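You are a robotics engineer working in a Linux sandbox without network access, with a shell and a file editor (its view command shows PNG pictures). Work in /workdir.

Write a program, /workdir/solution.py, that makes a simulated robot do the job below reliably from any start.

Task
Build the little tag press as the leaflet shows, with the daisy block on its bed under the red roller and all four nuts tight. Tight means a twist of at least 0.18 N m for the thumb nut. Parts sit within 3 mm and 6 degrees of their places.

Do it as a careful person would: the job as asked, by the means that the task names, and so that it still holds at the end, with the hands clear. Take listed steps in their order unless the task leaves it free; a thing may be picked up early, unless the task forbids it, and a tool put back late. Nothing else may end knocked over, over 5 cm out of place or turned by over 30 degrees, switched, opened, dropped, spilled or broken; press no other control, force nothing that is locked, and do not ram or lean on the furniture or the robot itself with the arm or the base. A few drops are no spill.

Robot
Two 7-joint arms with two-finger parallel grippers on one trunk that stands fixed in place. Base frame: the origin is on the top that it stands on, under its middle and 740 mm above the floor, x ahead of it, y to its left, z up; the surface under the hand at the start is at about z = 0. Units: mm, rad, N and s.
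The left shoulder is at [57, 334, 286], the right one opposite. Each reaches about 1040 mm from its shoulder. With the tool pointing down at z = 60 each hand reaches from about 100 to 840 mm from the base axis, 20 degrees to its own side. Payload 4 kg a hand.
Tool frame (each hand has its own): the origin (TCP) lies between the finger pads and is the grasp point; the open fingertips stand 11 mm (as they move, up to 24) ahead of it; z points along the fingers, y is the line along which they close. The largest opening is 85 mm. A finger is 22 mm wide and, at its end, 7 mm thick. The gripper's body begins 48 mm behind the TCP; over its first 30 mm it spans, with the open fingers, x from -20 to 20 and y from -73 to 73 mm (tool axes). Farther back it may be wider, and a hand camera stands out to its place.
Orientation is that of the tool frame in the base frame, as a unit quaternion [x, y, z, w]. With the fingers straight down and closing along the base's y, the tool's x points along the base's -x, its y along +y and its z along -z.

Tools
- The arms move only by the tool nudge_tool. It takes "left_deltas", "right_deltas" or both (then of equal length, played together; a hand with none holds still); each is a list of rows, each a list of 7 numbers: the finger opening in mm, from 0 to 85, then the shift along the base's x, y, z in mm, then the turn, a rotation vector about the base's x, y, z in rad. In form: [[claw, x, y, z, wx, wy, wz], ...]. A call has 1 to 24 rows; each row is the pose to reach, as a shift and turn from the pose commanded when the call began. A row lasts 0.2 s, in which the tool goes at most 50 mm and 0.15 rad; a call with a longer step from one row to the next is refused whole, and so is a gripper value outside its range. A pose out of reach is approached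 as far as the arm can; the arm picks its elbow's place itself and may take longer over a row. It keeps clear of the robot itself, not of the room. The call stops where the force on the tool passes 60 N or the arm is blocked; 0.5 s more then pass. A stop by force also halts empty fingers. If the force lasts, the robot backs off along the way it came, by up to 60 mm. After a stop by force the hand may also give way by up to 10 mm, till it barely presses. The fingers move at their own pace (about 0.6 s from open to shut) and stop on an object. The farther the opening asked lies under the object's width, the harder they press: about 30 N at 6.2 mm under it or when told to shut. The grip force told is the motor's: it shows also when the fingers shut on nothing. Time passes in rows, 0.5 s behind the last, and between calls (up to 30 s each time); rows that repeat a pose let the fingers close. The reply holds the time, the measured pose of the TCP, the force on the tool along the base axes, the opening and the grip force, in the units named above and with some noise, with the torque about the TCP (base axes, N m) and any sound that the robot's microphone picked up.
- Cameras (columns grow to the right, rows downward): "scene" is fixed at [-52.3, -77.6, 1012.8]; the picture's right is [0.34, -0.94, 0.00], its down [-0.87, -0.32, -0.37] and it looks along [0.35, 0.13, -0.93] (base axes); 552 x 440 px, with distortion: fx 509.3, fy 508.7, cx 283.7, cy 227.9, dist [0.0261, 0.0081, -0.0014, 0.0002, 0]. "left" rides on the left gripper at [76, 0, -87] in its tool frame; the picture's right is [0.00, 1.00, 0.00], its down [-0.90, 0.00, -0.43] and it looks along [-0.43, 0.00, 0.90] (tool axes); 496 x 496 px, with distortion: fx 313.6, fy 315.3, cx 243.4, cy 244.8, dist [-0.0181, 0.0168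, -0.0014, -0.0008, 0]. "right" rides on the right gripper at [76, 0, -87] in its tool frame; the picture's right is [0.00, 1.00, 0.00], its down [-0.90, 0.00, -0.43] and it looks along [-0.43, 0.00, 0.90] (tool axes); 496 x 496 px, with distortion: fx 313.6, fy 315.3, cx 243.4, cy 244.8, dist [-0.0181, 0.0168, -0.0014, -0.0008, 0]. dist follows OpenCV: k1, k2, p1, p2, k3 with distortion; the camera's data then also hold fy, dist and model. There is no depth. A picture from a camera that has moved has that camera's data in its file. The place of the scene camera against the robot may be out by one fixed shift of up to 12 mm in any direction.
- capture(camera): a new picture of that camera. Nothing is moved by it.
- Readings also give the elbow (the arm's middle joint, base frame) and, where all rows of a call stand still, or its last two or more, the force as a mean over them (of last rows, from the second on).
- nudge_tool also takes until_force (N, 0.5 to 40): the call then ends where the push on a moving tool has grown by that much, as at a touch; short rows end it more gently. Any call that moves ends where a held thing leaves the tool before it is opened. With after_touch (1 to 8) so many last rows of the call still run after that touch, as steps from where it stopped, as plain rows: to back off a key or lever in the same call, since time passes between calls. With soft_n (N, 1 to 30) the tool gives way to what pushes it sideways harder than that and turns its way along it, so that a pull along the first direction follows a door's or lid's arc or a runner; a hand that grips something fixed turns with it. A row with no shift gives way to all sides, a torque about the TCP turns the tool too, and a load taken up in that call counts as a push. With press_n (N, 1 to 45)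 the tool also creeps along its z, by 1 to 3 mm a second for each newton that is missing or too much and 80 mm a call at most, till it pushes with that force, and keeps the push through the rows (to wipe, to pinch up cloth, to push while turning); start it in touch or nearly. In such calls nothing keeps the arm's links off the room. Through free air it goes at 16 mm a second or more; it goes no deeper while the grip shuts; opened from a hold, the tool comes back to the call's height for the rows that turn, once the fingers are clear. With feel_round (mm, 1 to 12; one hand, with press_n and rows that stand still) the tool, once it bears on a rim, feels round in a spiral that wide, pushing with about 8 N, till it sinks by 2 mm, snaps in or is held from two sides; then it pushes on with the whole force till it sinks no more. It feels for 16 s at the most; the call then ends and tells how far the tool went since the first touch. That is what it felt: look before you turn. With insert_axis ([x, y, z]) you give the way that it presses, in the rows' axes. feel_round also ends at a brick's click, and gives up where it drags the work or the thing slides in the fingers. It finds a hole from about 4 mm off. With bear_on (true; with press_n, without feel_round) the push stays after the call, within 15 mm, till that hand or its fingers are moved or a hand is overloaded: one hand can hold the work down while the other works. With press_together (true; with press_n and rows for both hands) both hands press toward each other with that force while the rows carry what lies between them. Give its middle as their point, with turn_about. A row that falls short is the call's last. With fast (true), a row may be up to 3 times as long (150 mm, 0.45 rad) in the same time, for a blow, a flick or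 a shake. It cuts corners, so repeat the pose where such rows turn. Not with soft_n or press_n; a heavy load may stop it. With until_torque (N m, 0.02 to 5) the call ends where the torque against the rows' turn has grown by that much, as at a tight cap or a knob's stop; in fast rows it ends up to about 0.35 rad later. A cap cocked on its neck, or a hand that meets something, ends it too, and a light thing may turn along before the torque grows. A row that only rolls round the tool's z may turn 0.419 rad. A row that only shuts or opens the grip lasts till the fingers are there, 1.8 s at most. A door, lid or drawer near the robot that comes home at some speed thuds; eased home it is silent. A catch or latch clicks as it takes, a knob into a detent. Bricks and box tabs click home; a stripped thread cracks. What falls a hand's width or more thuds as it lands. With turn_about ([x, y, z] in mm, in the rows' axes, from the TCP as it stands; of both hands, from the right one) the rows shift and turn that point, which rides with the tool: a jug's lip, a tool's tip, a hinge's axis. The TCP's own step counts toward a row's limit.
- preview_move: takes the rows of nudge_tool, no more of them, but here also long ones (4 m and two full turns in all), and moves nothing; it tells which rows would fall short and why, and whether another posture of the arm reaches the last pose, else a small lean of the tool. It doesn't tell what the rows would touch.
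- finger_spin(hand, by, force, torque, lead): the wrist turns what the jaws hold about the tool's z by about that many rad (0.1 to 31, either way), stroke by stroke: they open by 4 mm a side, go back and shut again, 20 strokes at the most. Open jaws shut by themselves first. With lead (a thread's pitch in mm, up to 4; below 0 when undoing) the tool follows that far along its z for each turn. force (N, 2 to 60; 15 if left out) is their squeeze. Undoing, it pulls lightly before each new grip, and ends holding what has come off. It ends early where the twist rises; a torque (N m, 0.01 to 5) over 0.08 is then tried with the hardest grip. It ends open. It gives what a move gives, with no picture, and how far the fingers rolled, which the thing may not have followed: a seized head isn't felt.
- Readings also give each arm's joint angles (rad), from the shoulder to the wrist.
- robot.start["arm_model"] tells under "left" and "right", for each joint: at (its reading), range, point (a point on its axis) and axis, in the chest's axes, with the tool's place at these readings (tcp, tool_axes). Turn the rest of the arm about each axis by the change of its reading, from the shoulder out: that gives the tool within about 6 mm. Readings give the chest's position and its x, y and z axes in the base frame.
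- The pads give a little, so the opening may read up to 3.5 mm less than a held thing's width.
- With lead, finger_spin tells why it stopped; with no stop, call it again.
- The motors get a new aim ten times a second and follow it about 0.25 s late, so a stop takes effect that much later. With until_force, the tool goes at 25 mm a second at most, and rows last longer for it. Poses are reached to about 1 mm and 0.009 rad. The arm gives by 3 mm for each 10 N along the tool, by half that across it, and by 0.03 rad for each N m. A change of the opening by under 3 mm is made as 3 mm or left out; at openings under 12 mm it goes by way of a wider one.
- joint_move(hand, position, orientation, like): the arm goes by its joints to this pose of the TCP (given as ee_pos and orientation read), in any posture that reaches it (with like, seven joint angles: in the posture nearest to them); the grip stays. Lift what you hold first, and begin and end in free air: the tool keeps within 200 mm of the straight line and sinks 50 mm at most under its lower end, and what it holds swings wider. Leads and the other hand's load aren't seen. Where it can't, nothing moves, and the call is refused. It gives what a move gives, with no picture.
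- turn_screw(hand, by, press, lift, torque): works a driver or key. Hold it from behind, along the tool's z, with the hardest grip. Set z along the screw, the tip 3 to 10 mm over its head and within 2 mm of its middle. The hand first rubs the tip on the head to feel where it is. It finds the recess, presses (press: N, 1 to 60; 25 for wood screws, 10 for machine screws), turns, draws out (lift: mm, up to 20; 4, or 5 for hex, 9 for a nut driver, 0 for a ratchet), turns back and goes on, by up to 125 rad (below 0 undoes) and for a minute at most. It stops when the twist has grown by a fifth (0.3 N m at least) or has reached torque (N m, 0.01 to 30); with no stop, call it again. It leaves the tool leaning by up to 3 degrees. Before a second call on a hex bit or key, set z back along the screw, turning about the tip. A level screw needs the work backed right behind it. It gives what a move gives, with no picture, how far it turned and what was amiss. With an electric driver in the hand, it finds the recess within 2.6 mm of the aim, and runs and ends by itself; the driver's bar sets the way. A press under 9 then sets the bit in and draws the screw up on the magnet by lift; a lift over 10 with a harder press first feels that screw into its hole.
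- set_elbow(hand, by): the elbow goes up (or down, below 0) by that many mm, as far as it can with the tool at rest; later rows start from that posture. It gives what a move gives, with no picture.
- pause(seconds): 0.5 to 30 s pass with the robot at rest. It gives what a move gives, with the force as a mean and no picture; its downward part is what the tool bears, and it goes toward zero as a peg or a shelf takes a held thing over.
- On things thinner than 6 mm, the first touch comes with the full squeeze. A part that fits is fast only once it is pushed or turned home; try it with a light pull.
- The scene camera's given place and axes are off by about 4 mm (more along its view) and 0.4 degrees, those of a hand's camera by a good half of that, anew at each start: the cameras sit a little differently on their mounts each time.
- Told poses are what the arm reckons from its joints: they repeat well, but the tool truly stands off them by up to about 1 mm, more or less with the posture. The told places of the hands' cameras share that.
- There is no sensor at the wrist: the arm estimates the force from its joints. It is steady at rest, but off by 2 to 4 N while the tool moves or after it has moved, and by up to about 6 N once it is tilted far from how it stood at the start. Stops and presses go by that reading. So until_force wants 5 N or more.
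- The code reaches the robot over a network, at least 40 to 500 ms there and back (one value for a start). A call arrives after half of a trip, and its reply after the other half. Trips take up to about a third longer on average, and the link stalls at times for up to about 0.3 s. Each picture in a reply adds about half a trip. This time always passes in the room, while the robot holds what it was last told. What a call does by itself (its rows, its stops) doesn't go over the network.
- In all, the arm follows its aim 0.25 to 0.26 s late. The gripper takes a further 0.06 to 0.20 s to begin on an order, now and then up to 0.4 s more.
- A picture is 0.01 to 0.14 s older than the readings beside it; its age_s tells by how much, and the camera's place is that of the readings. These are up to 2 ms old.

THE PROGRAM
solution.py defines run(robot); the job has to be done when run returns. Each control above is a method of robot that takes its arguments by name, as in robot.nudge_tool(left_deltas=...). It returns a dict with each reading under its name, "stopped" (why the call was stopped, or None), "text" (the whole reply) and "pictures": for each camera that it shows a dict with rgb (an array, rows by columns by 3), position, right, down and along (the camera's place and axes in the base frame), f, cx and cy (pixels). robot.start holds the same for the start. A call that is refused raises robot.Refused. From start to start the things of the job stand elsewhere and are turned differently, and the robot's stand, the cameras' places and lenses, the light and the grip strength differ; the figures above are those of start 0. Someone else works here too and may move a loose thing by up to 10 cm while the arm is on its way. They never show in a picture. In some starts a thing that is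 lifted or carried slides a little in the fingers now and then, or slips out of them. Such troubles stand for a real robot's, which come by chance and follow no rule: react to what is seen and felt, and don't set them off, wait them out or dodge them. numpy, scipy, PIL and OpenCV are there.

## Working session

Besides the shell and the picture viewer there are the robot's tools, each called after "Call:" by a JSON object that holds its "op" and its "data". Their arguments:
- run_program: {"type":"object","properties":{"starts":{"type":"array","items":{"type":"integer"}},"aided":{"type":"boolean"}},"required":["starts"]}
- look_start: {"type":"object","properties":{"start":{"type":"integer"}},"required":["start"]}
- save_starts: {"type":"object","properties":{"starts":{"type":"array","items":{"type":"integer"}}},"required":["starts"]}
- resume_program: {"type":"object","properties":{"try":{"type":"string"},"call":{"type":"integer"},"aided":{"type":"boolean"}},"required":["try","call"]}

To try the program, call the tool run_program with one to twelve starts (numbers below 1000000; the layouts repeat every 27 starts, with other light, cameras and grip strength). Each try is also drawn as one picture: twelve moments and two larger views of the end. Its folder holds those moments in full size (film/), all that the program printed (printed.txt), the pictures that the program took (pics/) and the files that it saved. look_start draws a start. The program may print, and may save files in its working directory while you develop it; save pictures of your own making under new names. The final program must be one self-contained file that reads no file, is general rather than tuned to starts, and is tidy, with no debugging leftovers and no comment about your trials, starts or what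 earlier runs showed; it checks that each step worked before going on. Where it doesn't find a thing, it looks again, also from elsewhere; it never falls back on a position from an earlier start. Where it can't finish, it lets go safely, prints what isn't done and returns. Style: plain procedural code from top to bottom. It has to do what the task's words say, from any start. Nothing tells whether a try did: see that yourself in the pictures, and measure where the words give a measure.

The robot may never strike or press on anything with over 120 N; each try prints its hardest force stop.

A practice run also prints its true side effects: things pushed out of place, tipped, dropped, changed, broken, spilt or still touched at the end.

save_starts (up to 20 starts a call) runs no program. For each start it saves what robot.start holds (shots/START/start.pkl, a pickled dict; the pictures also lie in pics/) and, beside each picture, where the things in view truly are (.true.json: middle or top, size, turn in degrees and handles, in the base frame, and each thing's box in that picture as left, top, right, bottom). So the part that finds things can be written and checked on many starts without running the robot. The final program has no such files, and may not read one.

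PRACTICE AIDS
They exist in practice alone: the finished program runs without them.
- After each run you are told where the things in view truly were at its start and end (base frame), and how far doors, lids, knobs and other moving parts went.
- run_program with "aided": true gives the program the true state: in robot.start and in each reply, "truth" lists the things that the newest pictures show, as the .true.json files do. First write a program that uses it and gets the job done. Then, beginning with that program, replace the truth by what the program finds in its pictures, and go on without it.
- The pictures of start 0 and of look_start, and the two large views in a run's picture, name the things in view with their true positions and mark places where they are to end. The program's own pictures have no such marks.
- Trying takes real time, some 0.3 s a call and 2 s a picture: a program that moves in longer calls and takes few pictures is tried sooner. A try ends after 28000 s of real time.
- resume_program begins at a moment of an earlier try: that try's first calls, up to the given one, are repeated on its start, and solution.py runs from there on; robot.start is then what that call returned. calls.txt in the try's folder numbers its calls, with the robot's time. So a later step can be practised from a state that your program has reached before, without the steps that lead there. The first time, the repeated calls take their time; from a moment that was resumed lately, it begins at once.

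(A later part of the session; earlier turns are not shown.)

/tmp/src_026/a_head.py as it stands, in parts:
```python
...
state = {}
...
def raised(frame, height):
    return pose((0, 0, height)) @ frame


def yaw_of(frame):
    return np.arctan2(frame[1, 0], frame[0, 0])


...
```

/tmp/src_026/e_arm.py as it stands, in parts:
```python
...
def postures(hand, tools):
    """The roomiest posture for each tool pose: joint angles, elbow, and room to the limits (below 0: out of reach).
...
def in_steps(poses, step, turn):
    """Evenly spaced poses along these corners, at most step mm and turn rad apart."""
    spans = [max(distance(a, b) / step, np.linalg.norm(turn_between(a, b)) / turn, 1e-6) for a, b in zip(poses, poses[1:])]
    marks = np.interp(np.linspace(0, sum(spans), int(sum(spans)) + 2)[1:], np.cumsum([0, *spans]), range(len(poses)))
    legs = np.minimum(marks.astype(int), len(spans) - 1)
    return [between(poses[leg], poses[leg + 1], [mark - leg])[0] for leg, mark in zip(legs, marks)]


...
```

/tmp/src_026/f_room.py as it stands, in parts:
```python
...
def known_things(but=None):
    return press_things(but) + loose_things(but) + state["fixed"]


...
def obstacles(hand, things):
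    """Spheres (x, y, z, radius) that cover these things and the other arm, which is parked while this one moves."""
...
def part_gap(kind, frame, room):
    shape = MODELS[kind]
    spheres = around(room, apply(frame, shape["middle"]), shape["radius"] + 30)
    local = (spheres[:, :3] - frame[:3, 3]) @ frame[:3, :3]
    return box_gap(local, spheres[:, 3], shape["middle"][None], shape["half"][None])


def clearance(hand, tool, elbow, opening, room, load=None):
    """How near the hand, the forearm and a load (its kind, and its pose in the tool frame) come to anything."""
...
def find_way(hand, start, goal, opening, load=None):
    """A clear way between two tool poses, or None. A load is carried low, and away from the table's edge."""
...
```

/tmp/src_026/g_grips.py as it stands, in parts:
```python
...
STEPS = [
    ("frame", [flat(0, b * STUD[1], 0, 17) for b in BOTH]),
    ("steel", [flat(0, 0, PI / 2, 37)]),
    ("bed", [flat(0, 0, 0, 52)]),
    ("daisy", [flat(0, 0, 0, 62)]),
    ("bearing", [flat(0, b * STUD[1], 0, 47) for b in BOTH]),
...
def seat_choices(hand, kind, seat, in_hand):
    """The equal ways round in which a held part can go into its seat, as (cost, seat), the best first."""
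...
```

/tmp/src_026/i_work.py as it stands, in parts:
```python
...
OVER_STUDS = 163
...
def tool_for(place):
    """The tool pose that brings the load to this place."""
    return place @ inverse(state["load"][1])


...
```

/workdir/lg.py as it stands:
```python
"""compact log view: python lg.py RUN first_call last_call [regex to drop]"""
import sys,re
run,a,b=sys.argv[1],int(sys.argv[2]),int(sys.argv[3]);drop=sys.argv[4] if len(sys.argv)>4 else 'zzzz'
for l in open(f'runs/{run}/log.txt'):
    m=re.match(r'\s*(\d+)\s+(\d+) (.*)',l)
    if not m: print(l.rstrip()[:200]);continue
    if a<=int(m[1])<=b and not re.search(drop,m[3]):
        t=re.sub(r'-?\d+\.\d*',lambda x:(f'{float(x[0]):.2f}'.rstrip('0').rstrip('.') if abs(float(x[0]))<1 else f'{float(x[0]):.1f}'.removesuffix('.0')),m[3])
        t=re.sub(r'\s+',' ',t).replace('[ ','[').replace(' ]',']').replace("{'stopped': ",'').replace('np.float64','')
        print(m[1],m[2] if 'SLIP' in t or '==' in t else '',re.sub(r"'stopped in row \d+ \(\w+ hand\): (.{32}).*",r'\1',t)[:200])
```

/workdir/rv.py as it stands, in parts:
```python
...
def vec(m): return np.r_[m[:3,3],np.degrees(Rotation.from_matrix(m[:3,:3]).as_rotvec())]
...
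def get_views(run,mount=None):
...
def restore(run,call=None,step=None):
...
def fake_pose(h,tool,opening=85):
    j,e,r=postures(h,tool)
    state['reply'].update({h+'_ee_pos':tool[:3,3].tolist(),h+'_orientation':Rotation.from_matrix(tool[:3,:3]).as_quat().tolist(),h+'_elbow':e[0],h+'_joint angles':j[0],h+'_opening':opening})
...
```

```bash
cd /workdir; python lg.py 026_start85 304 480 ' way |elbow up'
```

```text
304  press [0.21 -0.36 -0.26 -0 -0 -0.12] 0.59
304  in seat rubber [0.72 -0.08 -1.1 -0 -1.4 0.17] 0.73
304  ######## step 9 pressure cpu 58
304 726 == plan pressure right 9.6 [314.5 -374.3 0 0 0 69] [0 0 34 180 0 0] False
304  way left 29 430
307  way right 19 429.5
310  confirm pressure [-2.8 0.09 -0 0 0 2.9] 0.96 0.84
311  at grip [-0.31 -0.66 -0.25 -0.07 0.09 0.04] [-0.4 1.2 0.3]
312  gripped 21.9 24.3
313  gauge pressure [0.12 -0.09 0.01 0.08 -0.02 0.1] [-0.84 -0.04 1.6 -0.01 -0.67 -0.07] 0.9
315  load pressure [-0.01 0.01 0 -0.02 -0.01 0.02] 0.88 [-0.21 -0.03 0.46 -0.02 -0.31 -0.05] 0.88 
315  way right 24 206
318  load pressure [-0.12 0.03 0 -0.03 0.02 0.04] 0.82 [-0.47 0.01 0.55 -0.03 0.39 -0.01] 0.82 
318  press [-0.17 1.8 0.03 0 -0 -0.19] 0.77
320  load pressure [-0.04 -0.04 0 0.06 0.02 -0.07] 0.81 [-0.74 -0.06 1 -0.06 0.25 -0.13] 0.84 
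320  press [0.22 -0.25 0.07 0 -0 -0.04] 0.79
320  hover [0.74 0.12 35.3 0.33 0.25 0.15]
322  load pressure [-0.01 -0 0 0.01 0.03 -0.05] 0.85 [-0.7 -0.03 0.95 0 0.34 -0.08] 0.88 
322  press [0.1 -0.07 0 0 -0 0.04] 0.77
322  hover [-0.71 0.54 28.7 -0.23 0.1 0.05]
325  down [-0.01 -0.39 5 -0.12 0.1 0.16] [-0.6 0 3]
330  press [-0.03 0.5 -0.04 0 -0 0.03] 0.74
330  in seat pressure [-0.15 -0.41 -0.1 0.99 -0.25 -0] 0.78
330  ######## step 10 pressure cpu 59
330 776 == plan pressure right 37.5 [174.9 263.4 -0 0 -0 65.5] [0 -6.2 26.9 -116.4 116.4 20.5] [350 220 0 0 0 30]
330  way right 12 204.6
332  confirm pressure [-3 -1.8 -0 0 -0 0.73] 0.97 0.82
333  at grip [0.38 -0.14 0.17 -0.04 -0.1 0.03] [0.3 0.9 1.1]
334  gripped 29.9 24.3
335  gauge pressure [0 -0.06 0.01 0.03 0.03 0.07] [-0.93 -0.01 1.3 0.05 -0.09 -0.02] 0.91
337  load pressure [-0.08 0.02 0 0.06 0.01 0.01] 0.9 [-0.31 -0.01 0.41 0.01 0.02 -0] 0.9 
337  way right 12 74
339  load pressure [-0.08 -0.01 0 0.03 0.08 0.08] 0.9 [-0.33 0 0.35 0.01 0.3 -0.06] 0.92 
341  set down [0.52 0.03 0.24 0.01 -0.23 -0.02]
344 804 == plan pressure right 0 [350 220 0 0 0 30] [0 0 34 180 0 0] False
344  way right 11 104
347  confirm pressure [0.55 1.3 -0 0 -0 0.02] 0.9 0.77
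348  at grip [0.22 -0.33 -0.05 -0.33 -0.09 -0.11] [-0.3 -0.4 1.6]
349  gripped 21.9 24.9
350  gauge pressure [0.32 -0.17 0 0.03 -0 0.13] [-0.91 -0 2 0.02 -0.01 0] 0.84
352  load pressure [-0.08 0 0 0 0.01 -0.01] 0.85 [-0.25 -0.01 0.43 -0.01 -0.23 -0.03] 0.87 
353  TEST DROP [-0.5 49.7 162.7 0.04 0.32 0.17]
354 822 SLIPPED [215.4 118.7 162.6] None}
356  way right 3 246.8
358  way right 11 218.2
361  hunt pressure 2 [(0.18, [45, 45, 73, -13, -121, 121]), (0.15, [-11, 34, 27, -33, -108, 108])]
361  way right 6 229
363  way right 11 228.4
366  way right 11 228
369  press [-1.5 -0.54 -0.52 -0 0 0.16] 0.5
369  identify pressure 70 [(54, (0.66), [203, 121, 114, 9, 88, 5]), (34, (0.57), [222, 119, 115, -122, -7, 117]), (14, (0.55), [203, 121, 115, 12, 88, 8])]
369 852 == plan pressure right 94 [203.1 120.6 114.4 9.1 88.5 5] [-24.1 0 14.2 137.9 0 115.7] [345.3 228.1 15 46.7 80.9 -46.7]
369  way right 11 224.9
372  confirm pressure [-0.1 -0.62 -0.4 -1.1 0.18 0.02] 0.61 0.43
373  at grip [0.16 0.49 0.33 0.03 -0.05 -0.01] [0.4 -0.6 3]
374  gripped 22.8 24.6
375  gauge pressure [-0.34 -0.32 -0 -0.17 -0.01 0.82] [-0.26 -0.08 0.18 -0.13 0.05 0.18] 0.6
377  load pressure [-0.16 0.03 0 -0.73 -0.02 0.81] 0.67 [-3.6 0.07 1.5 -0.04 5.4 0.21] 0.76 
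377  way right 11 184
380  load pressure [0.07 0.1 0 -0.16 -0.03 0.2] 0.66 [0.61 -0.04 0.34 -0.05 -1.9 -0.14] 0.73 
382  set down [1 -0.26 0.27 -0.16 0.23 -0.17]
385 901 == plan pressure right 40.8 [345.3 228.1 15 46.7 80.9 -46.7] [-11.8 0 23.8 159.7 0 83.1] [210 320 0 0 0 150]
385  way right 8 108
387  confirm pressure [0 0.17 4.1 -2.6 0 0] 0.88 0.75
388  at grip [1.1 -0.28 -0.43 0.04 0.26 -0.06] [-0.5 -0.3 0.7]
389  gripped 21.9 25
390  gauge pressure [-0.15 0.18 0 0.13 0.02 -0.8] [-1.4 -0.02 1.6 0.03 -0.04 -0] 0.77
392  load pressure [-0.03 -0.01 0 0.04 0.01 0.04] 0.73 [-2.4 -0.14 2.9 -0.06 -0.35 0.54] 0.9 SLID
392  way right 25 96
400  load pressure [0.02 -0.06 -0 -0.01 0.01 0.19] 0.76 [0.54 -0.04 2.3 -0.07 -4.1 0.13] 0.85 
402  set down [-0.07 0.92 -1.3 0.07 0.6 0.15]
405 942 == plan pressure right 0.24 [210 320 0 0 0 150] [0 0 34 0 180 0] False
405  way right 21 104
410  confirm pressure [-1.3 -0.11 -0 -0 -0 0.1] 0.95 0.8
411  at grip [-0.62 -0.27 0.34 0.22 -0.06 0.24] [-0.1 1.4 0.6]
412  gripped 21.9 24.8
413  gauge pressure [0.27 -0.1 0.01 0.04 -0.03 -0.07] [-1 0.02 2.7 0.04 -0.78 -0.03] 0.84
415  load pressure [-0.01 0.03 0 0.03 -0.04 0.05] 0.87 [-0.02 -0 0.27 -0 -0.35 0.01] 0.88 
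415  way right 24 206
421  load pressure [0.05 -0.02 0 -0.01 -0.02 0.06] 0.69 [-3.3 0.04 2.6 -0.05 3.1 0.54] 0.76 
421  press [0.44 -0.92 0.25 -0 0 -0.16] 0.65
423  load pressure [0.02 -0.03 0 0.01 -0.02 -0.07] 0.69 [-5 -0.01 1.7 -0.02 7.7 0.17] 0.8 
423  press [-0.05 0.42 0.16 -0 0 -0.04] 0.67
423  hover [0.18 -0.94 35 -0.08 -0.28 0.25]
425  load pressure [-0.04 0.01 0 0.04 -0.03 -0.02] 0.7 [-5.1 -0.09 1.8 -0.03 7.7 -0.01] 0.79 
425  press [0.12 0.14 0.21 -0 0 0.04] 0.68
425  hover [-0.16 0.01 28.4 0.22 0.04 -0.01]
428  down [0.24 0.21 4.4 0.22 0.04 -0.12] [0.9 2.7 3.3]
433  press [-0.31 -0.57 0.13 -0 0 -0] 0.67
433  in seat pressure [1.4 0.54 0.76 -0.08 0.68 -0.37] 0.66
433  ######## step 11 bar cpu 93
433 994 == plan bar right 40.1 [55 211.8 -0 0 0 62.4] [-3.8 0 26.5 0 170 0] [350 240 0 0 0 0]
433  way right 10 205.2
436  confirm bar [1.8 1.1 -0 -0 0 6.9] 0.98 0.7
437  at grip [-0.03 0.87 0.15 0.28 0.09 0.03] [0.1 1 0.8]
438  gripped 16 25.1
439  gauge bar [-0.19 -0.04 0 0.1 0.07 0.6] [-0.5 -0 0.92 0.12 0.06 0.03] 0.86
441  load bar [0.04 -0.06 0 0.14 -0.06 0.36] 0.75 [-1.3 0.02 3.1 -0.06 -1.7 -0.37] 0.86 
441  way right 17 118
444  load bar [-0.05 -0.02 0 0.1 0.02 -0.24] 0.8 [-0.6 -0.04 1.3 -0.08 -0.66 -0.08] 0.81 
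446  set down [0.03 0.4 0.52 -0.14 0.02 -0.2]
449 1026 == plan bar right 0.09 [350 240 0 0 0 0] [0 0 25.8 180 0 0] False
449  way right 20 96
454  confirm bar [1.2 1.1 -0 0 -0 0.16] 0.89 0.75
455  at grip [0.95 0.21 0.11 0.23 -0.23 0.18] [1.6 0.3 -0.5]
456  gripped 16 24.9
457  gauge bar [-0.26 0.01 0.01 -0.02 0.05 -0.18] [-0.51 -0.05 1.2 0.01 -0.62 0.1] 0.94
459  load bar [0.03 -0.06 -0 0.06 0.03 0.31] 0.9 [0.05 0.01 -0.29 0.01 0.29 -0] 0.9 
459  way right 21 188.9
464  load bar [0.09 0.06 -0 -0.03 0.03 -0.12] 0.91 [0.19 0.02 -0.66 0.01 0.52 0.01] 0.92 
464  press [0.44 -0.07 0.09 -0 0 0.16] 0.71
466  load bar [-0.01 -0.01 -0 -0.1 -0 -0] 0.91 [0.14 0.02 -0.47 0.02 0.35 -0.03] 0.9 
466  press [0.04 0.26 0.09 -0 0 0.05] 0.67
466  hover [0.48 0.18 37.5 -0.32 -0.33 -0.38]
468  load bar [-0 -0.05 -0 -0.07 0.02 -0.02] 0.9 [0.19 0.03 -0.69 0.01 0.53 -0.03] 0.92 
468  press [-0.14 -0.04 0.03 -0 0 -0.09] 0.68
468  hover [0.16 -0.09 29.4 -0.05 0.34 0.19]
472  move ends the force on the tool changed by
472  down [-0.33 0.05 0.09 -0.16 -0.12 -0.27] [0.1 0.5 1.5]
477  press [-0.19 -0.45 0.04 -0 0 0.03] 0.67
477  in seat bar [0 0.28 -0.2 -0.08 -0.61 -0.31] 0.96
477  ######## step 12 bar cpu 99
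477 1074 == plan bar left 47.2 [170.8 -42.4 -0 0 -0 3.9] [0 -5.4 19.8 -116.4 116.4 20.5] [390 160 0 0 0 0]
477  way right 35 430
```

```bash
cd /workdir; export OMP_NUM_THREADS=1 OPENBLAS_NUM_THREADS=1; python rv.py 026_start85 372z 387z 410z 415z 425z 433z
```

```text
(no output)
```

View /tmp/s.png

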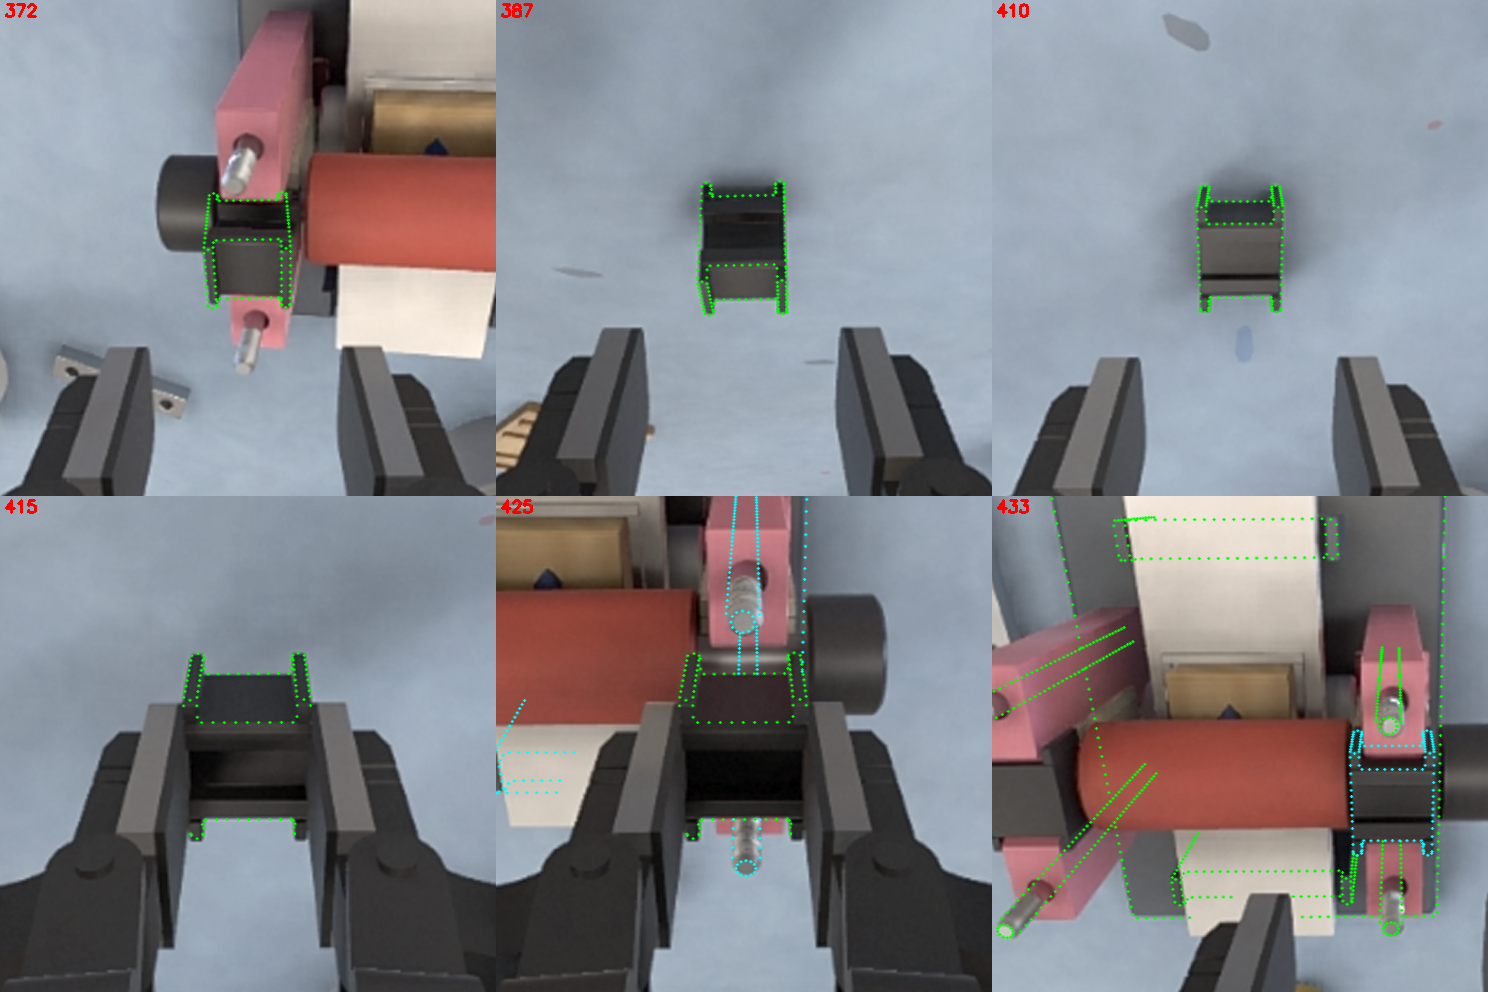

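```bash
cd /workdir; python lg.py 026_start89 436 545 'elbow up' | cut -c1-230; grep -n -i "force\b" runs/026_start89/log.txt | grep -v "changed by" | head -5 | cut -c1-300
```

```text
436  gripped 22 23.8
437  gauge pressure [-0.18 0 0 0.04 0 0.02] [-1.4 -0.01 2 -0.04 -0.2 0.16] 0.72
439  load pressure [-0.05 0.01 0 0.02 -0.02 0.03] 0.75 [-1.4 -0.04 1.5 -0.04 0.32 -0.07] 0.84 
440  TEST DROP [13.7 81.2 150.1 -0.19 0.2 25.2]
441   SOUND thud
441 998 SLIPPED [316.3 164.6 150.4] None, 'heard': 'thud', 'stops so far': '1, the hardest at 60 N'}
443  way right 3 233.9
445  way right 14 217.4
449  hunt pressure 2 [(0.51, [396, 326, 19, 11, 180, 0]), (0.43, [397, 325, -0, 0, -0, 170])]
449  way right 9 202.8
452  way right 29 128.4
459  way right 63 430
461  way left 15 429.2
463  identify pressure 38 [(72, 0.65, [396, 325, 19, 11, 180, 0]), (66, 0.64, [396, 325, 19, 10, 180, 0]), (66, 0.64, [396, 325, 19, 11, 180, 0])]
463 1047 == plan pressure left 103.8 [396.3 324.9 18.7 10.6 179.7 0] [0 -14.3 -6.6 -35.2 35.2 84.9] [378.1 324.7 11 -52.4 -90.7 90.7]
463  way left 12 131.6
468  confirm pressure [0.85 -0.25 0 0 0 -0.02] 0.9 0.83
469  at grip [-0.32 -0.26 0.34 -0.07 0.02 -0.17] [-1.4 0.8 1.9]
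470  gripped 30 23.5
471  gauge pressure [0.29 -0.03 0 0.27 -0.01 -0.23] [-0.66 -0.03 1 -0.04 -0.16 0.12] 0.81
473  load pressure [-0.04 0.02 0 0.15 0.05 0.12] 0.89 [-0.23 -0 0.26 -0.06 0.13 -0.04] 0.89 
473  way left 22 96
477  load pressure [-0 0.09 0.01 0.16 -0.04 -0.11] 0.8 [-0.69 0.02 1.1 -0.01 -0.29 0.04] 0.82 
479  set down [-0.12 -0.19 0.07 0.22 -0.12 -0.03]
482 1086 == plan pressure right 47.4 [378.1 324.7 11 -52.4 -90.7 90.7] [0 -12.5 26.4 -107.3 107.3 33.8] [270 260 0 0 0 -60]
482  way left 17 430
483  way right 62 430.2
486  confirm pressure [0.9 0 -0.72 -0 -0.84 -0] 0.77 0.82
487  at grip [0.69 -0.67 -0.76 -0 -0.09 0.02] [-0.5 -0.1 1.5]
488  gripped 30 24
489  gauge pressure [-0.47 -0.01 0 0.02 0 0.16] [-0.8 0 1.1 0.04 0.29 0.1] 0.83
491  load pressure [-0.01 -0.01 0 0.02 0.07 0.04] 0.83 [-0.12 0 -0.41 -0.02 0.95 -0.02] 0.78 
491  by the joints [1.7, 1.1, 0.43, 1.6, -1.4, -0.42, 0.52]
493  REFUSED joint_move it found no way there; nothing moved
493  put away
493  by the joints [1.4, 0.52, 0.04, 1.3, -2.2, -0.88, 1.8]
495  REFUSED joint_move it found no way there; nothing moved
495  by the joints [1.4, 0.52, 0.04, 1.3, -2.2, -0.88, 1.8]
497  REFUSED joint_move it found no way there; nothing moved
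497  by the joints [1.4, 0.52, 0.04, 1.3, -2.2, -0.88, 1.8]
499  REFUSED joint_move it found no way there; nothing moved
499  by the joints [1.4, 0.52, 0.04, 1.3, -2.2, -0.88, 1.8]
501  REFUSED joint_move it found no way there; nothing moved
501  by the joints [1.4, 0.52, 0.04, 1.3, -2.2, -0.88, 1.8]
503  REFUSED joint_move it found no way there; nothing moved
510  by the joints [1.8, 1, 0.43, 1.7, -1.4, -0.47, 0.43]
512  way right 10 409.7
514  way right 11 215.3
517  hunt pressure 2 [(0.64, [379, 325, 11, -51, -92, 92]), (0.56, [363, 315, 11, -81, 46, -46])]
517  way right 4 202.9
519  way right 29 140
526  way right 63 430
531  way left 16 430.1
533  identify pressure 36 [(112, 0.81, [378, 325, 11, -52, -91, 91]), (112, 0.81, [378, 325, 11, -52, -91, 91]), (111, 0.8, [378, 325, 11, -52, -91, 91])]
533 1234 == plan pressure right 47.4 [378.2 325.3 11 -51.8 -91.4 91.4] [0 -12.5 26.4 -107.3 107.3 33.8] [270 260 0 0 0 -60]
533  way left 16 430
534  way right 62 430.3
537  confirm pressure [0.29 0 -0.25 -0 0.19 -0] 0.71 0.78
538  at grip [-0.42 -0.52 -0.42 0.03 0.07 -0] [-0.6 1.1 2.1]
539  gripped 30 24.1
540  gauge pressure [0.09 0.03 0 -0 0 -0.02] [-0.87 -0 1.2 0.04 0.31 -0] 0.88
542  load pressure [0.01 -0.05 0 0.06 0.07 0.21] 0.81 [-0.17 0 -0.42 0.01 1.1 0.02] 0.79 
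542  by the joints [1.7, 1.1, 0.44, 1.6, -1.5, -0.4, 0.54]
544  REFUSED joint_move it found no way there; nothing moved
544  put away
544  by the joints [1.4, 0.52, 0.04, 1.2, -2.2, -0.88, 1.8]
80: 136    402 move ends {'stopped': 'stopped in row 8 (right hand): the force on the tool passed its limit at 60', 'stops so far': '1, the hardest at 60 N', 'stopped in row 8 (right hand)': 'the force on the tool passed its limit at 60 N (the readings are from after the stop); the commanded pose is
```

```bash
cd /workdir; python lg.py 026_start89 56 165 'elbow up' | cut -c1-230; sed -n 490,512p runs/026_start89/calls.txt | cut -c1-260
```

```text
58  TEST DROP [48.9 -92 72 0.19 0.5 48.1]
59 245 SLIPPED [337.1 -11.8 71.9] None}
61  way left 4 228
63  way left 11 217.1
66  hunt frame 2 [(0.72, [337, -55, 14, -31, 114, -107]), (0.4, [384, -141, 14, -92, -22, 20])]
66  way left 7 204
69  way left 14 140
73  way left 11 140
76  identify frame 36 [(570, 0.9, [337, -54, 14, -31, 114, -107]), (570, 0.9, [337, -54, 14, -31, 114, -107]), (569, 0.89, [337, -54, 14, -31, 114, -107])]
76 274 == plan frame left 0.65 [400.8 303.4 -0 0 -0 39.6] [0 0 89.7 127.3 -127.3 0] False
76  way left 21 162
80  confirm frame [-0.73 0.34 -0.01 0 -0 0.34] 0.82 0.86
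81  at grip [0.17 0.56 -0.18 0.16 -0.2 0.23] [0.4 1 1.2]
82  gripped 74 24.6
83  gauge frame [0.12 0.16 0.03 0.29 -0.19 0.47] [-1.1 -0.08 1.7 -0.03 0.63 -0.23] 0.84
85  load frame [0.01 0.1 -0.01 0.05 -0.07 0.16] 0.83 [0.24 -0 -0.32 -0.01 -0.19 0.04] 0.84 
85  way left 16 252.5
87  load frame [0.17 -0.24 -0.02 -0.11 -0.03 -0.44] 0.8 [0.4 -0.02 -0.52 -0.01 -0.26 -0.03] 0.79 
87  press [0.15 0.22 -0.05 0 -0 0.11] 0.82
89  load frame [0.02 -0.02 -0.02 -0.02 0.03 -0.02] 0.8 [0.39 -0.01 -0.51 0 -0.26 -0.04] 0.8 
89  press [0.11 0.18 -0.04 0 -0 -0.01] 0.82
89  hover [-0.34 -0.2 136.9 0.05 0.02 0.06]
91  load frame [0.01 -0.02 -0.02 -0.03 0 0.02] 0.82 [0.35 -0 -0.46 0 -0.24 -0.03] 0.8 
91  press [-0.04 0.16 -0.04 0 -0 -0.03] 0.84
91  hover [0.06 0.06 130.6 0.05 0.05 0.08]
95  move ends the force on the tool changed by
95  down [0.08 -0.4 0.22 -0.11 0.04 0.08] [0.5 0.7 -0.2]
100  press [-0.09 -0.2 -0.11 0 -0 0.05] 0.67
100  in seat frame [1.1 0.41 -0.72 0.02 -0.26 0.31] 0.89
100  ######## step 2 frame cpu 32
100 324 == plan frame right 51.6 [337.4 -54.5 14.2 -30.6 114 -107.3] [0 -10.4 55.3 -94.2 -94.2 -49] [390 -80 0 0 0 30]
100  way left 30 430
103  way right 26 429.6
106  confirm frame [-1.6 0.01 0.6 -0 0.15 0.01] 0.75 0.87
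107  at grip [0.18 -0.61 -0.54 0.09 0.11 0.1] [-0.8 0.8 0.6]
108  gripped 74 23.5
109  gauge frame [0.93 0.09 0.04 0.11 0.06 -0.15] [-1.6 -0.07 1.6 -0.09 -0.26 0.17] 0.73
111  load frame [-0.06 -0.05 0.01 0.03 0.1 0.09] 0.81 [-0.03 -0 0.05 -0.01 -0 0] 0.81 
111  way right 25 140
118  load frame [0.03 0.07 0 -0.09 -0.01 -0.01] 0.74 [-0.03 0 0.05 -0 -0.01 -0] 0.74 
120  move ends the force on the tool changed by
120  set down [0.42 0.28 1.7 0.11 -0.04 0.19]
123 375 == plan frame right 0 [390 -80 0 0 0 30] [0 0 89.7 127.3 -127.3 0] False
123  way right 22 162
128  confirm frame [0.44 -0.04 -0.01 0 -0 -0.07] 0.86 0.9
129  at grip [-0.29 -0.06 -0.49 0.3 -0.17 0.16] [0.2 -1 0.5]
130  gripped 74 23.6
131  gauge frame [0.36 0.07 0.02 0.4 -0.08 0.11] [-0.34 0.02 0.59 0.05 0.13 0.02] 0.8
133  load frame [-0.07 -0.01 -0 0 0.08 0.05] 0.83 [-0.02 0 0.01 0.01 0.02 0] 0.83 
133  way right 19 252.2
136  move ends the force on the tool passed its
136  put away
136  way right 8 253
137   heard None
137 404 SLIPPED [329 179.6 18.7] None, 'stops so far': '1, the hardest at 60 N'}
139  way right 4 217.9
141  way right 11 217.1
144  hunt frame 2 []
144  clumps [[293, 91.6, 60]]
144  way right 7 204.1
146  way right 11 184
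149  way right 11 184
152  press [0.28 -0.38 -0.41 0 0 0.17] 0.58
152  identify frame 36 [(518, 0.87, [290, 51, 27, -49, 2, -4]), (518, 0.87, [290, 51, 27, -49, 2, -4]), (518, 0.87, [290, 51, 27, -49, 2, -4])]
152 430 == plan frame right 43.3 [289.9 51.2 26.7 -48.9 1.9 -4] [0 -8 67.6 -94.2 -94.2 -49] [390 -80 0 0 0 30]
152  way right 11 184
155  confirm frame [-0 0.06 0.09 -0 0.12 -0.11] 0.81 0.79
156  at grip [-0.32 0.02 0.01 0.18 0.11 0.02] [-0.7 0.3 1.2]
157  gripped 74 24
158  gauge frame [-0.09 0.14 -0.01 0.3 -0 -0.04] [0.08 0 -0.09 0.01 0.03 -0.01] 0.79
160  load frame [-0.1 0.01 0.02 -0.07 0.34 -0.03] 0.76 [-0.07 -0.01 0.1 -0 -0.01 -0] 0.76 
160  way right 15 184
164  load frame [-0.05 -0.07 0.01 -0.05 0.04 0.22] 0.74 [-0.1 0.01 0.14 -0 -0.02 -0] 0.74 
490 1114.3 s nudge_tool
491 1114.6 s capture
492 1130.2 s nudge_tool
493 1132.0 s nudge_tool
494 1133.8 s nudge_tool
495 1135.5 s nudge_tool
496 1137.3 s nudge_tool
497 1139.2 s nudge_tool
498 1145.2 s nudge_tool
499 1150.9 s nudge_tool
500 1156.5 s nudge_tool
501 1159.4 s nudge_tool
502 1160.6 s nudge_tool
503 1162.3 s nudge_tool
504 1164.0 s nudge_tool
505 1179.2 s nudge_tool
506 1189.3 s joint_move
507 1191.8 s nudge_tool
508 1192.2 s capture
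509 1195.1 s nudge_tool
510 1197.5 s nudge_tool
511 1197.9 s capture
512 1200.5 s nudge_tool
```

```bash
cd /workdir; grep -n "^ 13[3-7] " runs/026_start89/log.txt | cut -c1-900; sed -n 130,140p runs/026_start89/calls.txt; ls runs/026_start89 runs/026_start89/film; head -c 1500 runs/026_start89/printed.txt
```

```text
78: 133    394 load frame [-0.07 -0.01 -0.    0.    0.08  0.05] 0.83 [-0.02  0.    0.01  0.01  0.02  0.  ] 0.83 
79: 133    394 way right 19 252.23
80: 136    402 move ends {'stopped': 'stopped in row 8 (right hand): the force on the tool passed its limit at 60', 'stops so far': '1, the hardest at 60 N', 'stopped in row 8 (right hand)': 'the force on the tool passed its limit at 60 N (the readings are from after the stop); the commanded pose is now the measured one'} [-4.55  4.52 -0.75  0.08  0.15  3.28]
81: 136    402 put away
82: 136    402 way right 8 253.0
83: 137    404    heard None
84: 137    404 SLIPPED [328.97 179.61  18.67] {'stopped': None, 'stops so far': '1, the hardest at 60 N'}
130 391.7 s nudge_tool
131 392.0 s capture
132 394.1 s nudge_tool
133 394.4 s capture
134 397.4 s nudge_tool
135 399.9 s nudge_tool
136 402.3 s nudge_tool
137 404.4 s nudge_tool
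138 406.1 s nudge_tool
139 409.2 s nudge_tool
140 410.9 s nudge_tool
runs/026_start89:
calls.txt
film
film.png
log.txt
pics
printed.txt
solution.py
state10_430.bin
state11_1078.bin
state12_1117.bin
state13_1198.bin
state14_1232.bin
state15_1257.bin
state16_1303.bin
state1_46.bin
state2_100.bin
state3_196.bin
state4_238.bin
state5_264.bin
state6_293.bin
state7_320.bin
state8_371.bin
state9_408.bin
views.pkl

runs/026_start89/film:
00_0s.png
01_78s.png
02_193s.png
03_318s.png
04_499s.png
05_766s.png
06_1256s.png
07_1563s.png
08_1934s.png
09_2383s.png
10_2929s.png
11_3515s.png
The press is built.
```

```bash
cd /workdir; cat > probe.py <<'EOF'
def run(robot):
    s = robot.start
    print({k: v for k, v in s.items() if k.startswith("right_") or k in ("t", "stopped")})
    for cam in ("right", "scene"):
        r = robot.capture(camera=cam)
        print([(t["name"], t["centre"], t.get("yaw"), t.get("size")) for t in r.get("truth", []) if "frame" in t["name"] or "base" in t["name"]])
EOF
cp probe.py solution.py
```

```text
(no output)
```

Call:
{"op": "resume_program", "data": {"try": "runs/026_start89", "call": 135, "aided": true}}

```text
start 89: the program ran to its end; ended at 401 s after 2 calls; force stops 0; side effects: press frame is still touched; picture: runs/027_start89/film.png
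truly, at the start (base frame, mm): tag press base middle [295.0, 84.0, 69.0], turned -4.0 degrees; side frame middle [399.0, 304.0, 50.0], turned -140.0 degrees; bearing block middle [124.0, 222.0, 25.0], turned -172.0 degrees; pressure block middle [348.0, 226.0, 9.0], turned -110.0 degrees; bridge bar middle [173.0, 329.0, 5.0], turned -168.0 degrees; side frame middle [393.0, -44.0, 50.0], turned -31.0 degrees; bearing block middle [213.0, -151.0, 25.0], turned 70.0 degrees; pressure block middle [331.0, -252.0, 9.0], turned 4.0 degrees; bridge bar middle [212.0, -80.0, 5.0], turned 24.0 degrees; steel roller middle [289.0, 419.0, 21.0], turned -68.0 degrees; rubber roller middle [263.0, 482.0, 22.0], turned -68.0 degrees; press bed middle [423.0, -261.0, 7.0], turned -75.0 degrees; daisy relief block middle [196.0, -327.0, 9.0], turned -14.0 degrees; thumb nut middle [302.0, -140.0, 8.0], turned -160.0 degrees; thumb nut middle [297.0, -38.0, 8.0], turned 120.0 degrees; thumb nut middle [570.0, -143.0, 8.0], turned 89.0 degrees
truly, at the end (base frame, mm): tag press base middle [295.0, 84.0, 69.0], turned -4.0 degrees; side frame middle [292.0, 35.0, 67.0], turned 176.0 degrees; bearing block middle [124.0, 222.0, 25.0], turned -172.0 degrees; pressure block middle [348.0, 226.0, 9.0], turned -110.0 degrees; bridge bar middle [173.0, 329.0, 5.0], turned -168.0 degrees; side frame middle [350.0, 71.0, 181.0], turned 127.0 degrees; bearing block middle [213.0, -151.0, 25.0], turned 70.0 degrees; pressure block middle [331.0, -252.0, 9.0], turned 4.0 degrees; bridge bar middle [212.0, -80.0, 5.0], turned 24.0 degrees; steel roller middle [289.0, 419.0, 21.0], turned -68.0 degrees; rubber roller middle [263.0, 482.0, 22.0], turned -68.0 degrees; press bed middle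 [423.0, -261.0, 7.0], turned -75.0 degrees; daisy relief block middle [196.0, -327.0, 9.0], turned -14.0 degrees; thumb nut middle [302.0, -140.0, 8.0], turned -160.0 degrees; thumb nut middle [289.0, -40.0, 8.0], turned 155.0 degrees; thumb nut middle [148.0, -248.0, 8.0], turned -40.0 degrees
{'stopped': None, 't': 399.9, 'right_ee_pos': [350.1, 70.3, 219.7], 'right_orientation': [0.949, 0.315, 0.001, -0.002], 'right_ft_force': [-0.2, 0.5, -2.2], 'right_torque': [0.09, -0.26, 0.11], 'right_opening': 74.0, 'right_gripper_force': 23.8, 'right_joint angles': [0.932, 0.508, -0.01, 1.47, 0.002, 1.161, -0.302], 'right_elbow': [186.2, -169.1, 654.0]}
[('tag press base', [295.0, 84.0, 69.0], -4.0, [200.0, 140.0, 138.0]), ('side frame', [292.0, 35.0, 67.0], 176.0, [74.0, 28.0, 100.0]), ('side frame', [350.0, 71.0, 181.0], 127.0, [74.0, 28.0, 100.0])]
[('tag press base', [295.0, 84.0, 69.0], -4.0, [200.0, 140.0, 138.0]), ('side frame', [292.0, 35.0, 67.0], 176.0, [74.0, 28.0, 100.0]), ('side frame', [350.0, 71.0, 181.0], 127.0, [74.0, 28.0, 100.0])]
```

Call:
{"op": "resume_program", "data": {"try": "runs/026_start89", "call": 136, "aided": true}}

```text
start 89: the program ran to its end; ended at 403 s after 2 calls; force stops 0; side effects: press frame is still touched; picture: runs/028_start89/film.png
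truly, at the start (base frame, mm): tag press base middle [295.0, 84.0, 69.0], turned -4.0 degrees; side frame middle [399.0, 304.0, 50.0], turned -140.0 degrees; bearing block middle [124.0, 222.0, 25.0], turned -172.0 degrees; pressure block middle [348.0, 226.0, 9.0], turned -110.0 degrees; bridge bar middle [173.0, 329.0, 5.0], turned -168.0 degrees; side frame middle [393.0, -44.0, 50.0], turned -31.0 degrees; bearing block middle [213.0, -151.0, 25.0], turned 70.0 degrees; pressure block middle [331.0, -252.0, 9.0], turned 4.0 degrees; bridge bar middle [212.0, -80.0, 5.0], turned 24.0 degrees; steel roller middle [289.0, 419.0, 21.0], turned -68.0 degrees; rubber roller middle [263.0, 482.0, 22.0], turned -68.0 degrees; press bed middle [423.0, -261.0, 7.0], turned -75.0 degrees; daisy relief block middle [196.0, -327.0, 9.0], turned -14.0 degrees; thumb nut middle [302.0, -140.0, 8.0], turned -160.0 degrees; thumb nut middle [297.0, -38.0, 8.0], turned 120.0 degrees; thumb nut middle [570.0, -143.0, 8.0], turned 89.0 degrees
truly, at the end (base frame, mm): tag press base middle [295.0, 84.0, 69.0], turned -4.0 degrees; side frame middle [292.0, 35.0, 67.0], turned 176.0 degrees; bearing block middle [124.0, 222.0, 25.0], turned -172.0 degrees; pressure block middle [348.0, 226.0, 9.0], turned -110.0 degrees; bridge bar middle [173.0, 329.0, 5.0], turned -168.0 degrees; side frame middle [299.0, 134.0, 212.0], turned 176.0 degrees; bearing block middle [213.0, -151.0, 25.0], turned 70.0 degrees; pressure block middle [331.0, -252.0, 9.0], turned 4.0 degrees; bridge bar middle [212.0, -80.0, 5.0], turned 24.0 degrees; steel roller middle [289.0, 419.0, 21.0], turned -68.0 degrees; rubber roller middle [263.0, 482.0, 22.0], turned -68.0 degrees; press bed middle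 [423.0, -261.0, 7.0], turned -75.0 degrees; daisy relief block middle [196.0, -327.0, 9.0], turned -14.0 degrees; thumb nut middle [302.0, -140.0, 8.0], turned -160.0 degrees; thumb nut middle [289.0, -40.0, 8.0], turned 155.0 degrees; thumb nut middle [148.0, -248.0, 8.0], turned -40.0 degrees
{'stopped': None, 't': 402.3, 'right_ee_pos': [299.4, 134.0, 251.2], 'right_orientation': [0.733, 0.68, 0.003, 0.0], 'right_ft_force': [0.9, -0.9, -1.5], 'right_torque': [0.22, 0.17, 0.07], 'right_opening': 74.0, 'right_gripper_force': 23.8, 'right_joint angles': [0.963, 0.559, -0.225, 1.293, 0.126, 1.297, 0.305], 'right_elbow': [191.2, -151.1, 643.0]}
[('tag press base', [295.0, 84.0, 69.0], -4.0, [200.0, 140.0, 138.0]), ('side frame', [292.0, 35.0, 67.0], 176.0, [74.0, 28.0, 100.0]), ('side frame', [299.0, 134.0, 212.0], 176.0, [74.0, 28.0, 100.0])]
[('tag press base', [295.0, 84.0, 69.0], -4.0, [200.0, 140.0, 138.0]), ('side frame', [292.0, 35.0, 67.0], 176.0, [74.0, 28.0, 100.0]), ('side frame', [299.0, 134.0, 212.0], 176.0, [74.0, 28.0, 100.0])]
```

```bash
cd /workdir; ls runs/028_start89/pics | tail
```

```text
166_right.json
166_right.png
167_scene.json
167_scene.png
```

```bash
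cd /workdir; export OMP_NUM_THREADS=1 OPENBLAS_NUM_THREADS=1; cat > /tmp/w89.py <<'EOF'
exec(open('rv.py').read().split("if __name__")[0])
run='026_start89'
restore(run,133); V=get_views(run); v=V[133]
state['inland']=np.float32(state['inland'])
fake_pose('right',v['tool'],74); state['hand']='right'
print(state['load'][0], vec(v['tool']))
part=[p for p in state['parts'] if p['kind']=='frame' and p['seat'] is None][0]
state['plan']={'part':part}
seat=STEPS[0][1][1]
seat=seat_choices('right','frame',seat,state['load'][1])[0][1]
goal=raised(tool_for(state['press']@seat),OVER_STUDS-seat[2,3])
way=find_way('right',v['tool'],goal,74,state['load'])
room=obstacles('right',known_things())
poses=in_steps(way,40,0.125)
for t in poses:
    j,e,r=postures('right',t)
    print(t[:3,3].round(), round(np.degrees(yaw_of(t))), j[0].round(2), round(clearance('right',t,e[0],74,room,state['load']),1), round(part_gap('frame',t@state['load'][1],room),1))
print(len(poses))
EOF
python /tmp/w89.py
```

```text
frame [390.1        -79.8        119.7        155.75595326 -89.73932836   0.06122416]
[390. -80. 159.] -60 [ 0.21  0.49 -0.62  1.84  0.35  0.93 -2.03] 30.0 30.0
[402. -60. 147.] -54 [ 0.28  0.54 -0.56  1.78  0.35  0.92 -1.94] 30.0 30.0
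[406. -44. 140.] -47 [ 0.33  0.57 -0.54  1.75  0.36  0.92 -1.83] 30.0 30.0
[404. -34. 140.] -40 [ 0.36  0.58 -0.53  1.73  0.36  0.93 -1.73] 30.0 30.0
[402. -23. 140.] -33 [ 0.39  0.59 -0.53  1.71  0.35  0.94 -1.62] 30.0 30.0
[399. -12. 140.] -26 [ 0.41  0.6  -0.52  1.7   0.35  0.95 -1.52] 30.0 30.0
[396.  -1. 140.] -19 [ 0.44  0.6  -0.51  1.68  0.35  0.95 -1.41] 30.0 30.0
[397.  15. 140.] -12 [ 0.48  0.62 -0.5   1.63  0.35  0.97 -1.3 ] 27.9 27.9
[406.  38. 141.] -5 [ 0.53  0.66 -0.47  1.55  0.34  1.01 -1.18] 30.0 30.0
[401.  49. 158.] 2 [ 0.55  0.65 -0.48  1.51  0.33  1.06 -1.07] 27.5 27.5
[387.  49. 175.] 9 [ 0.56  0.61 -0.5   1.52  0.32  1.09 -0.97] 29.6 29.6
[375.  52. 184.] 16 [ 0.57  0.59 -0.51  1.53  0.31  1.1  -0.87] 30.0 30.0
[370.  63. 187.] 23 [ 0.6   0.6  -0.5   1.5   0.31  1.12 -0.76] 30.0 30.0
[365.  74. 203.] 30 [ 0.62  0.59 -0.5   1.46  0.3   1.17 -0.65] 29.4 29.4
[350.  71. 220.] 37 [ 0.62  0.55 -0.53  1.47  0.29  1.2  -0.55] 22.8 22.8
[339.  74. 237.] 44 [ 0.63  0.53 -0.54  1.45  0.28  1.24 -0.44] 21.2 21.2
[333.  84. 250.] 51 [ 0.66  0.53 -0.54  1.4   0.28  1.28 -0.33] 28.8 28.8
[327.  94. 250.] 58 [ 0.69  0.54 -0.53  1.39  0.28  1.29 -0.23] 27.9 27.9
[321. 104. 250.] 65 [ 0.72  0.55 -0.52  1.37  0.28  1.29 -0.13] 26.0 26.0
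[314. 114. 250.] 72 [ 0.76  0.56 -0.51  1.35  0.28  1.3  -0.02] 24.1 24.1
[307. 124. 251.] 79 [ 0.79  0.57 -0.5   1.32  0.28  1.31  0.08] 24.3 24.3
[299. 134. 252.] 86 [ 0.82  0.58 -0.5   1.3   0.28  1.32  0.19] 26.0 26.0
22
```

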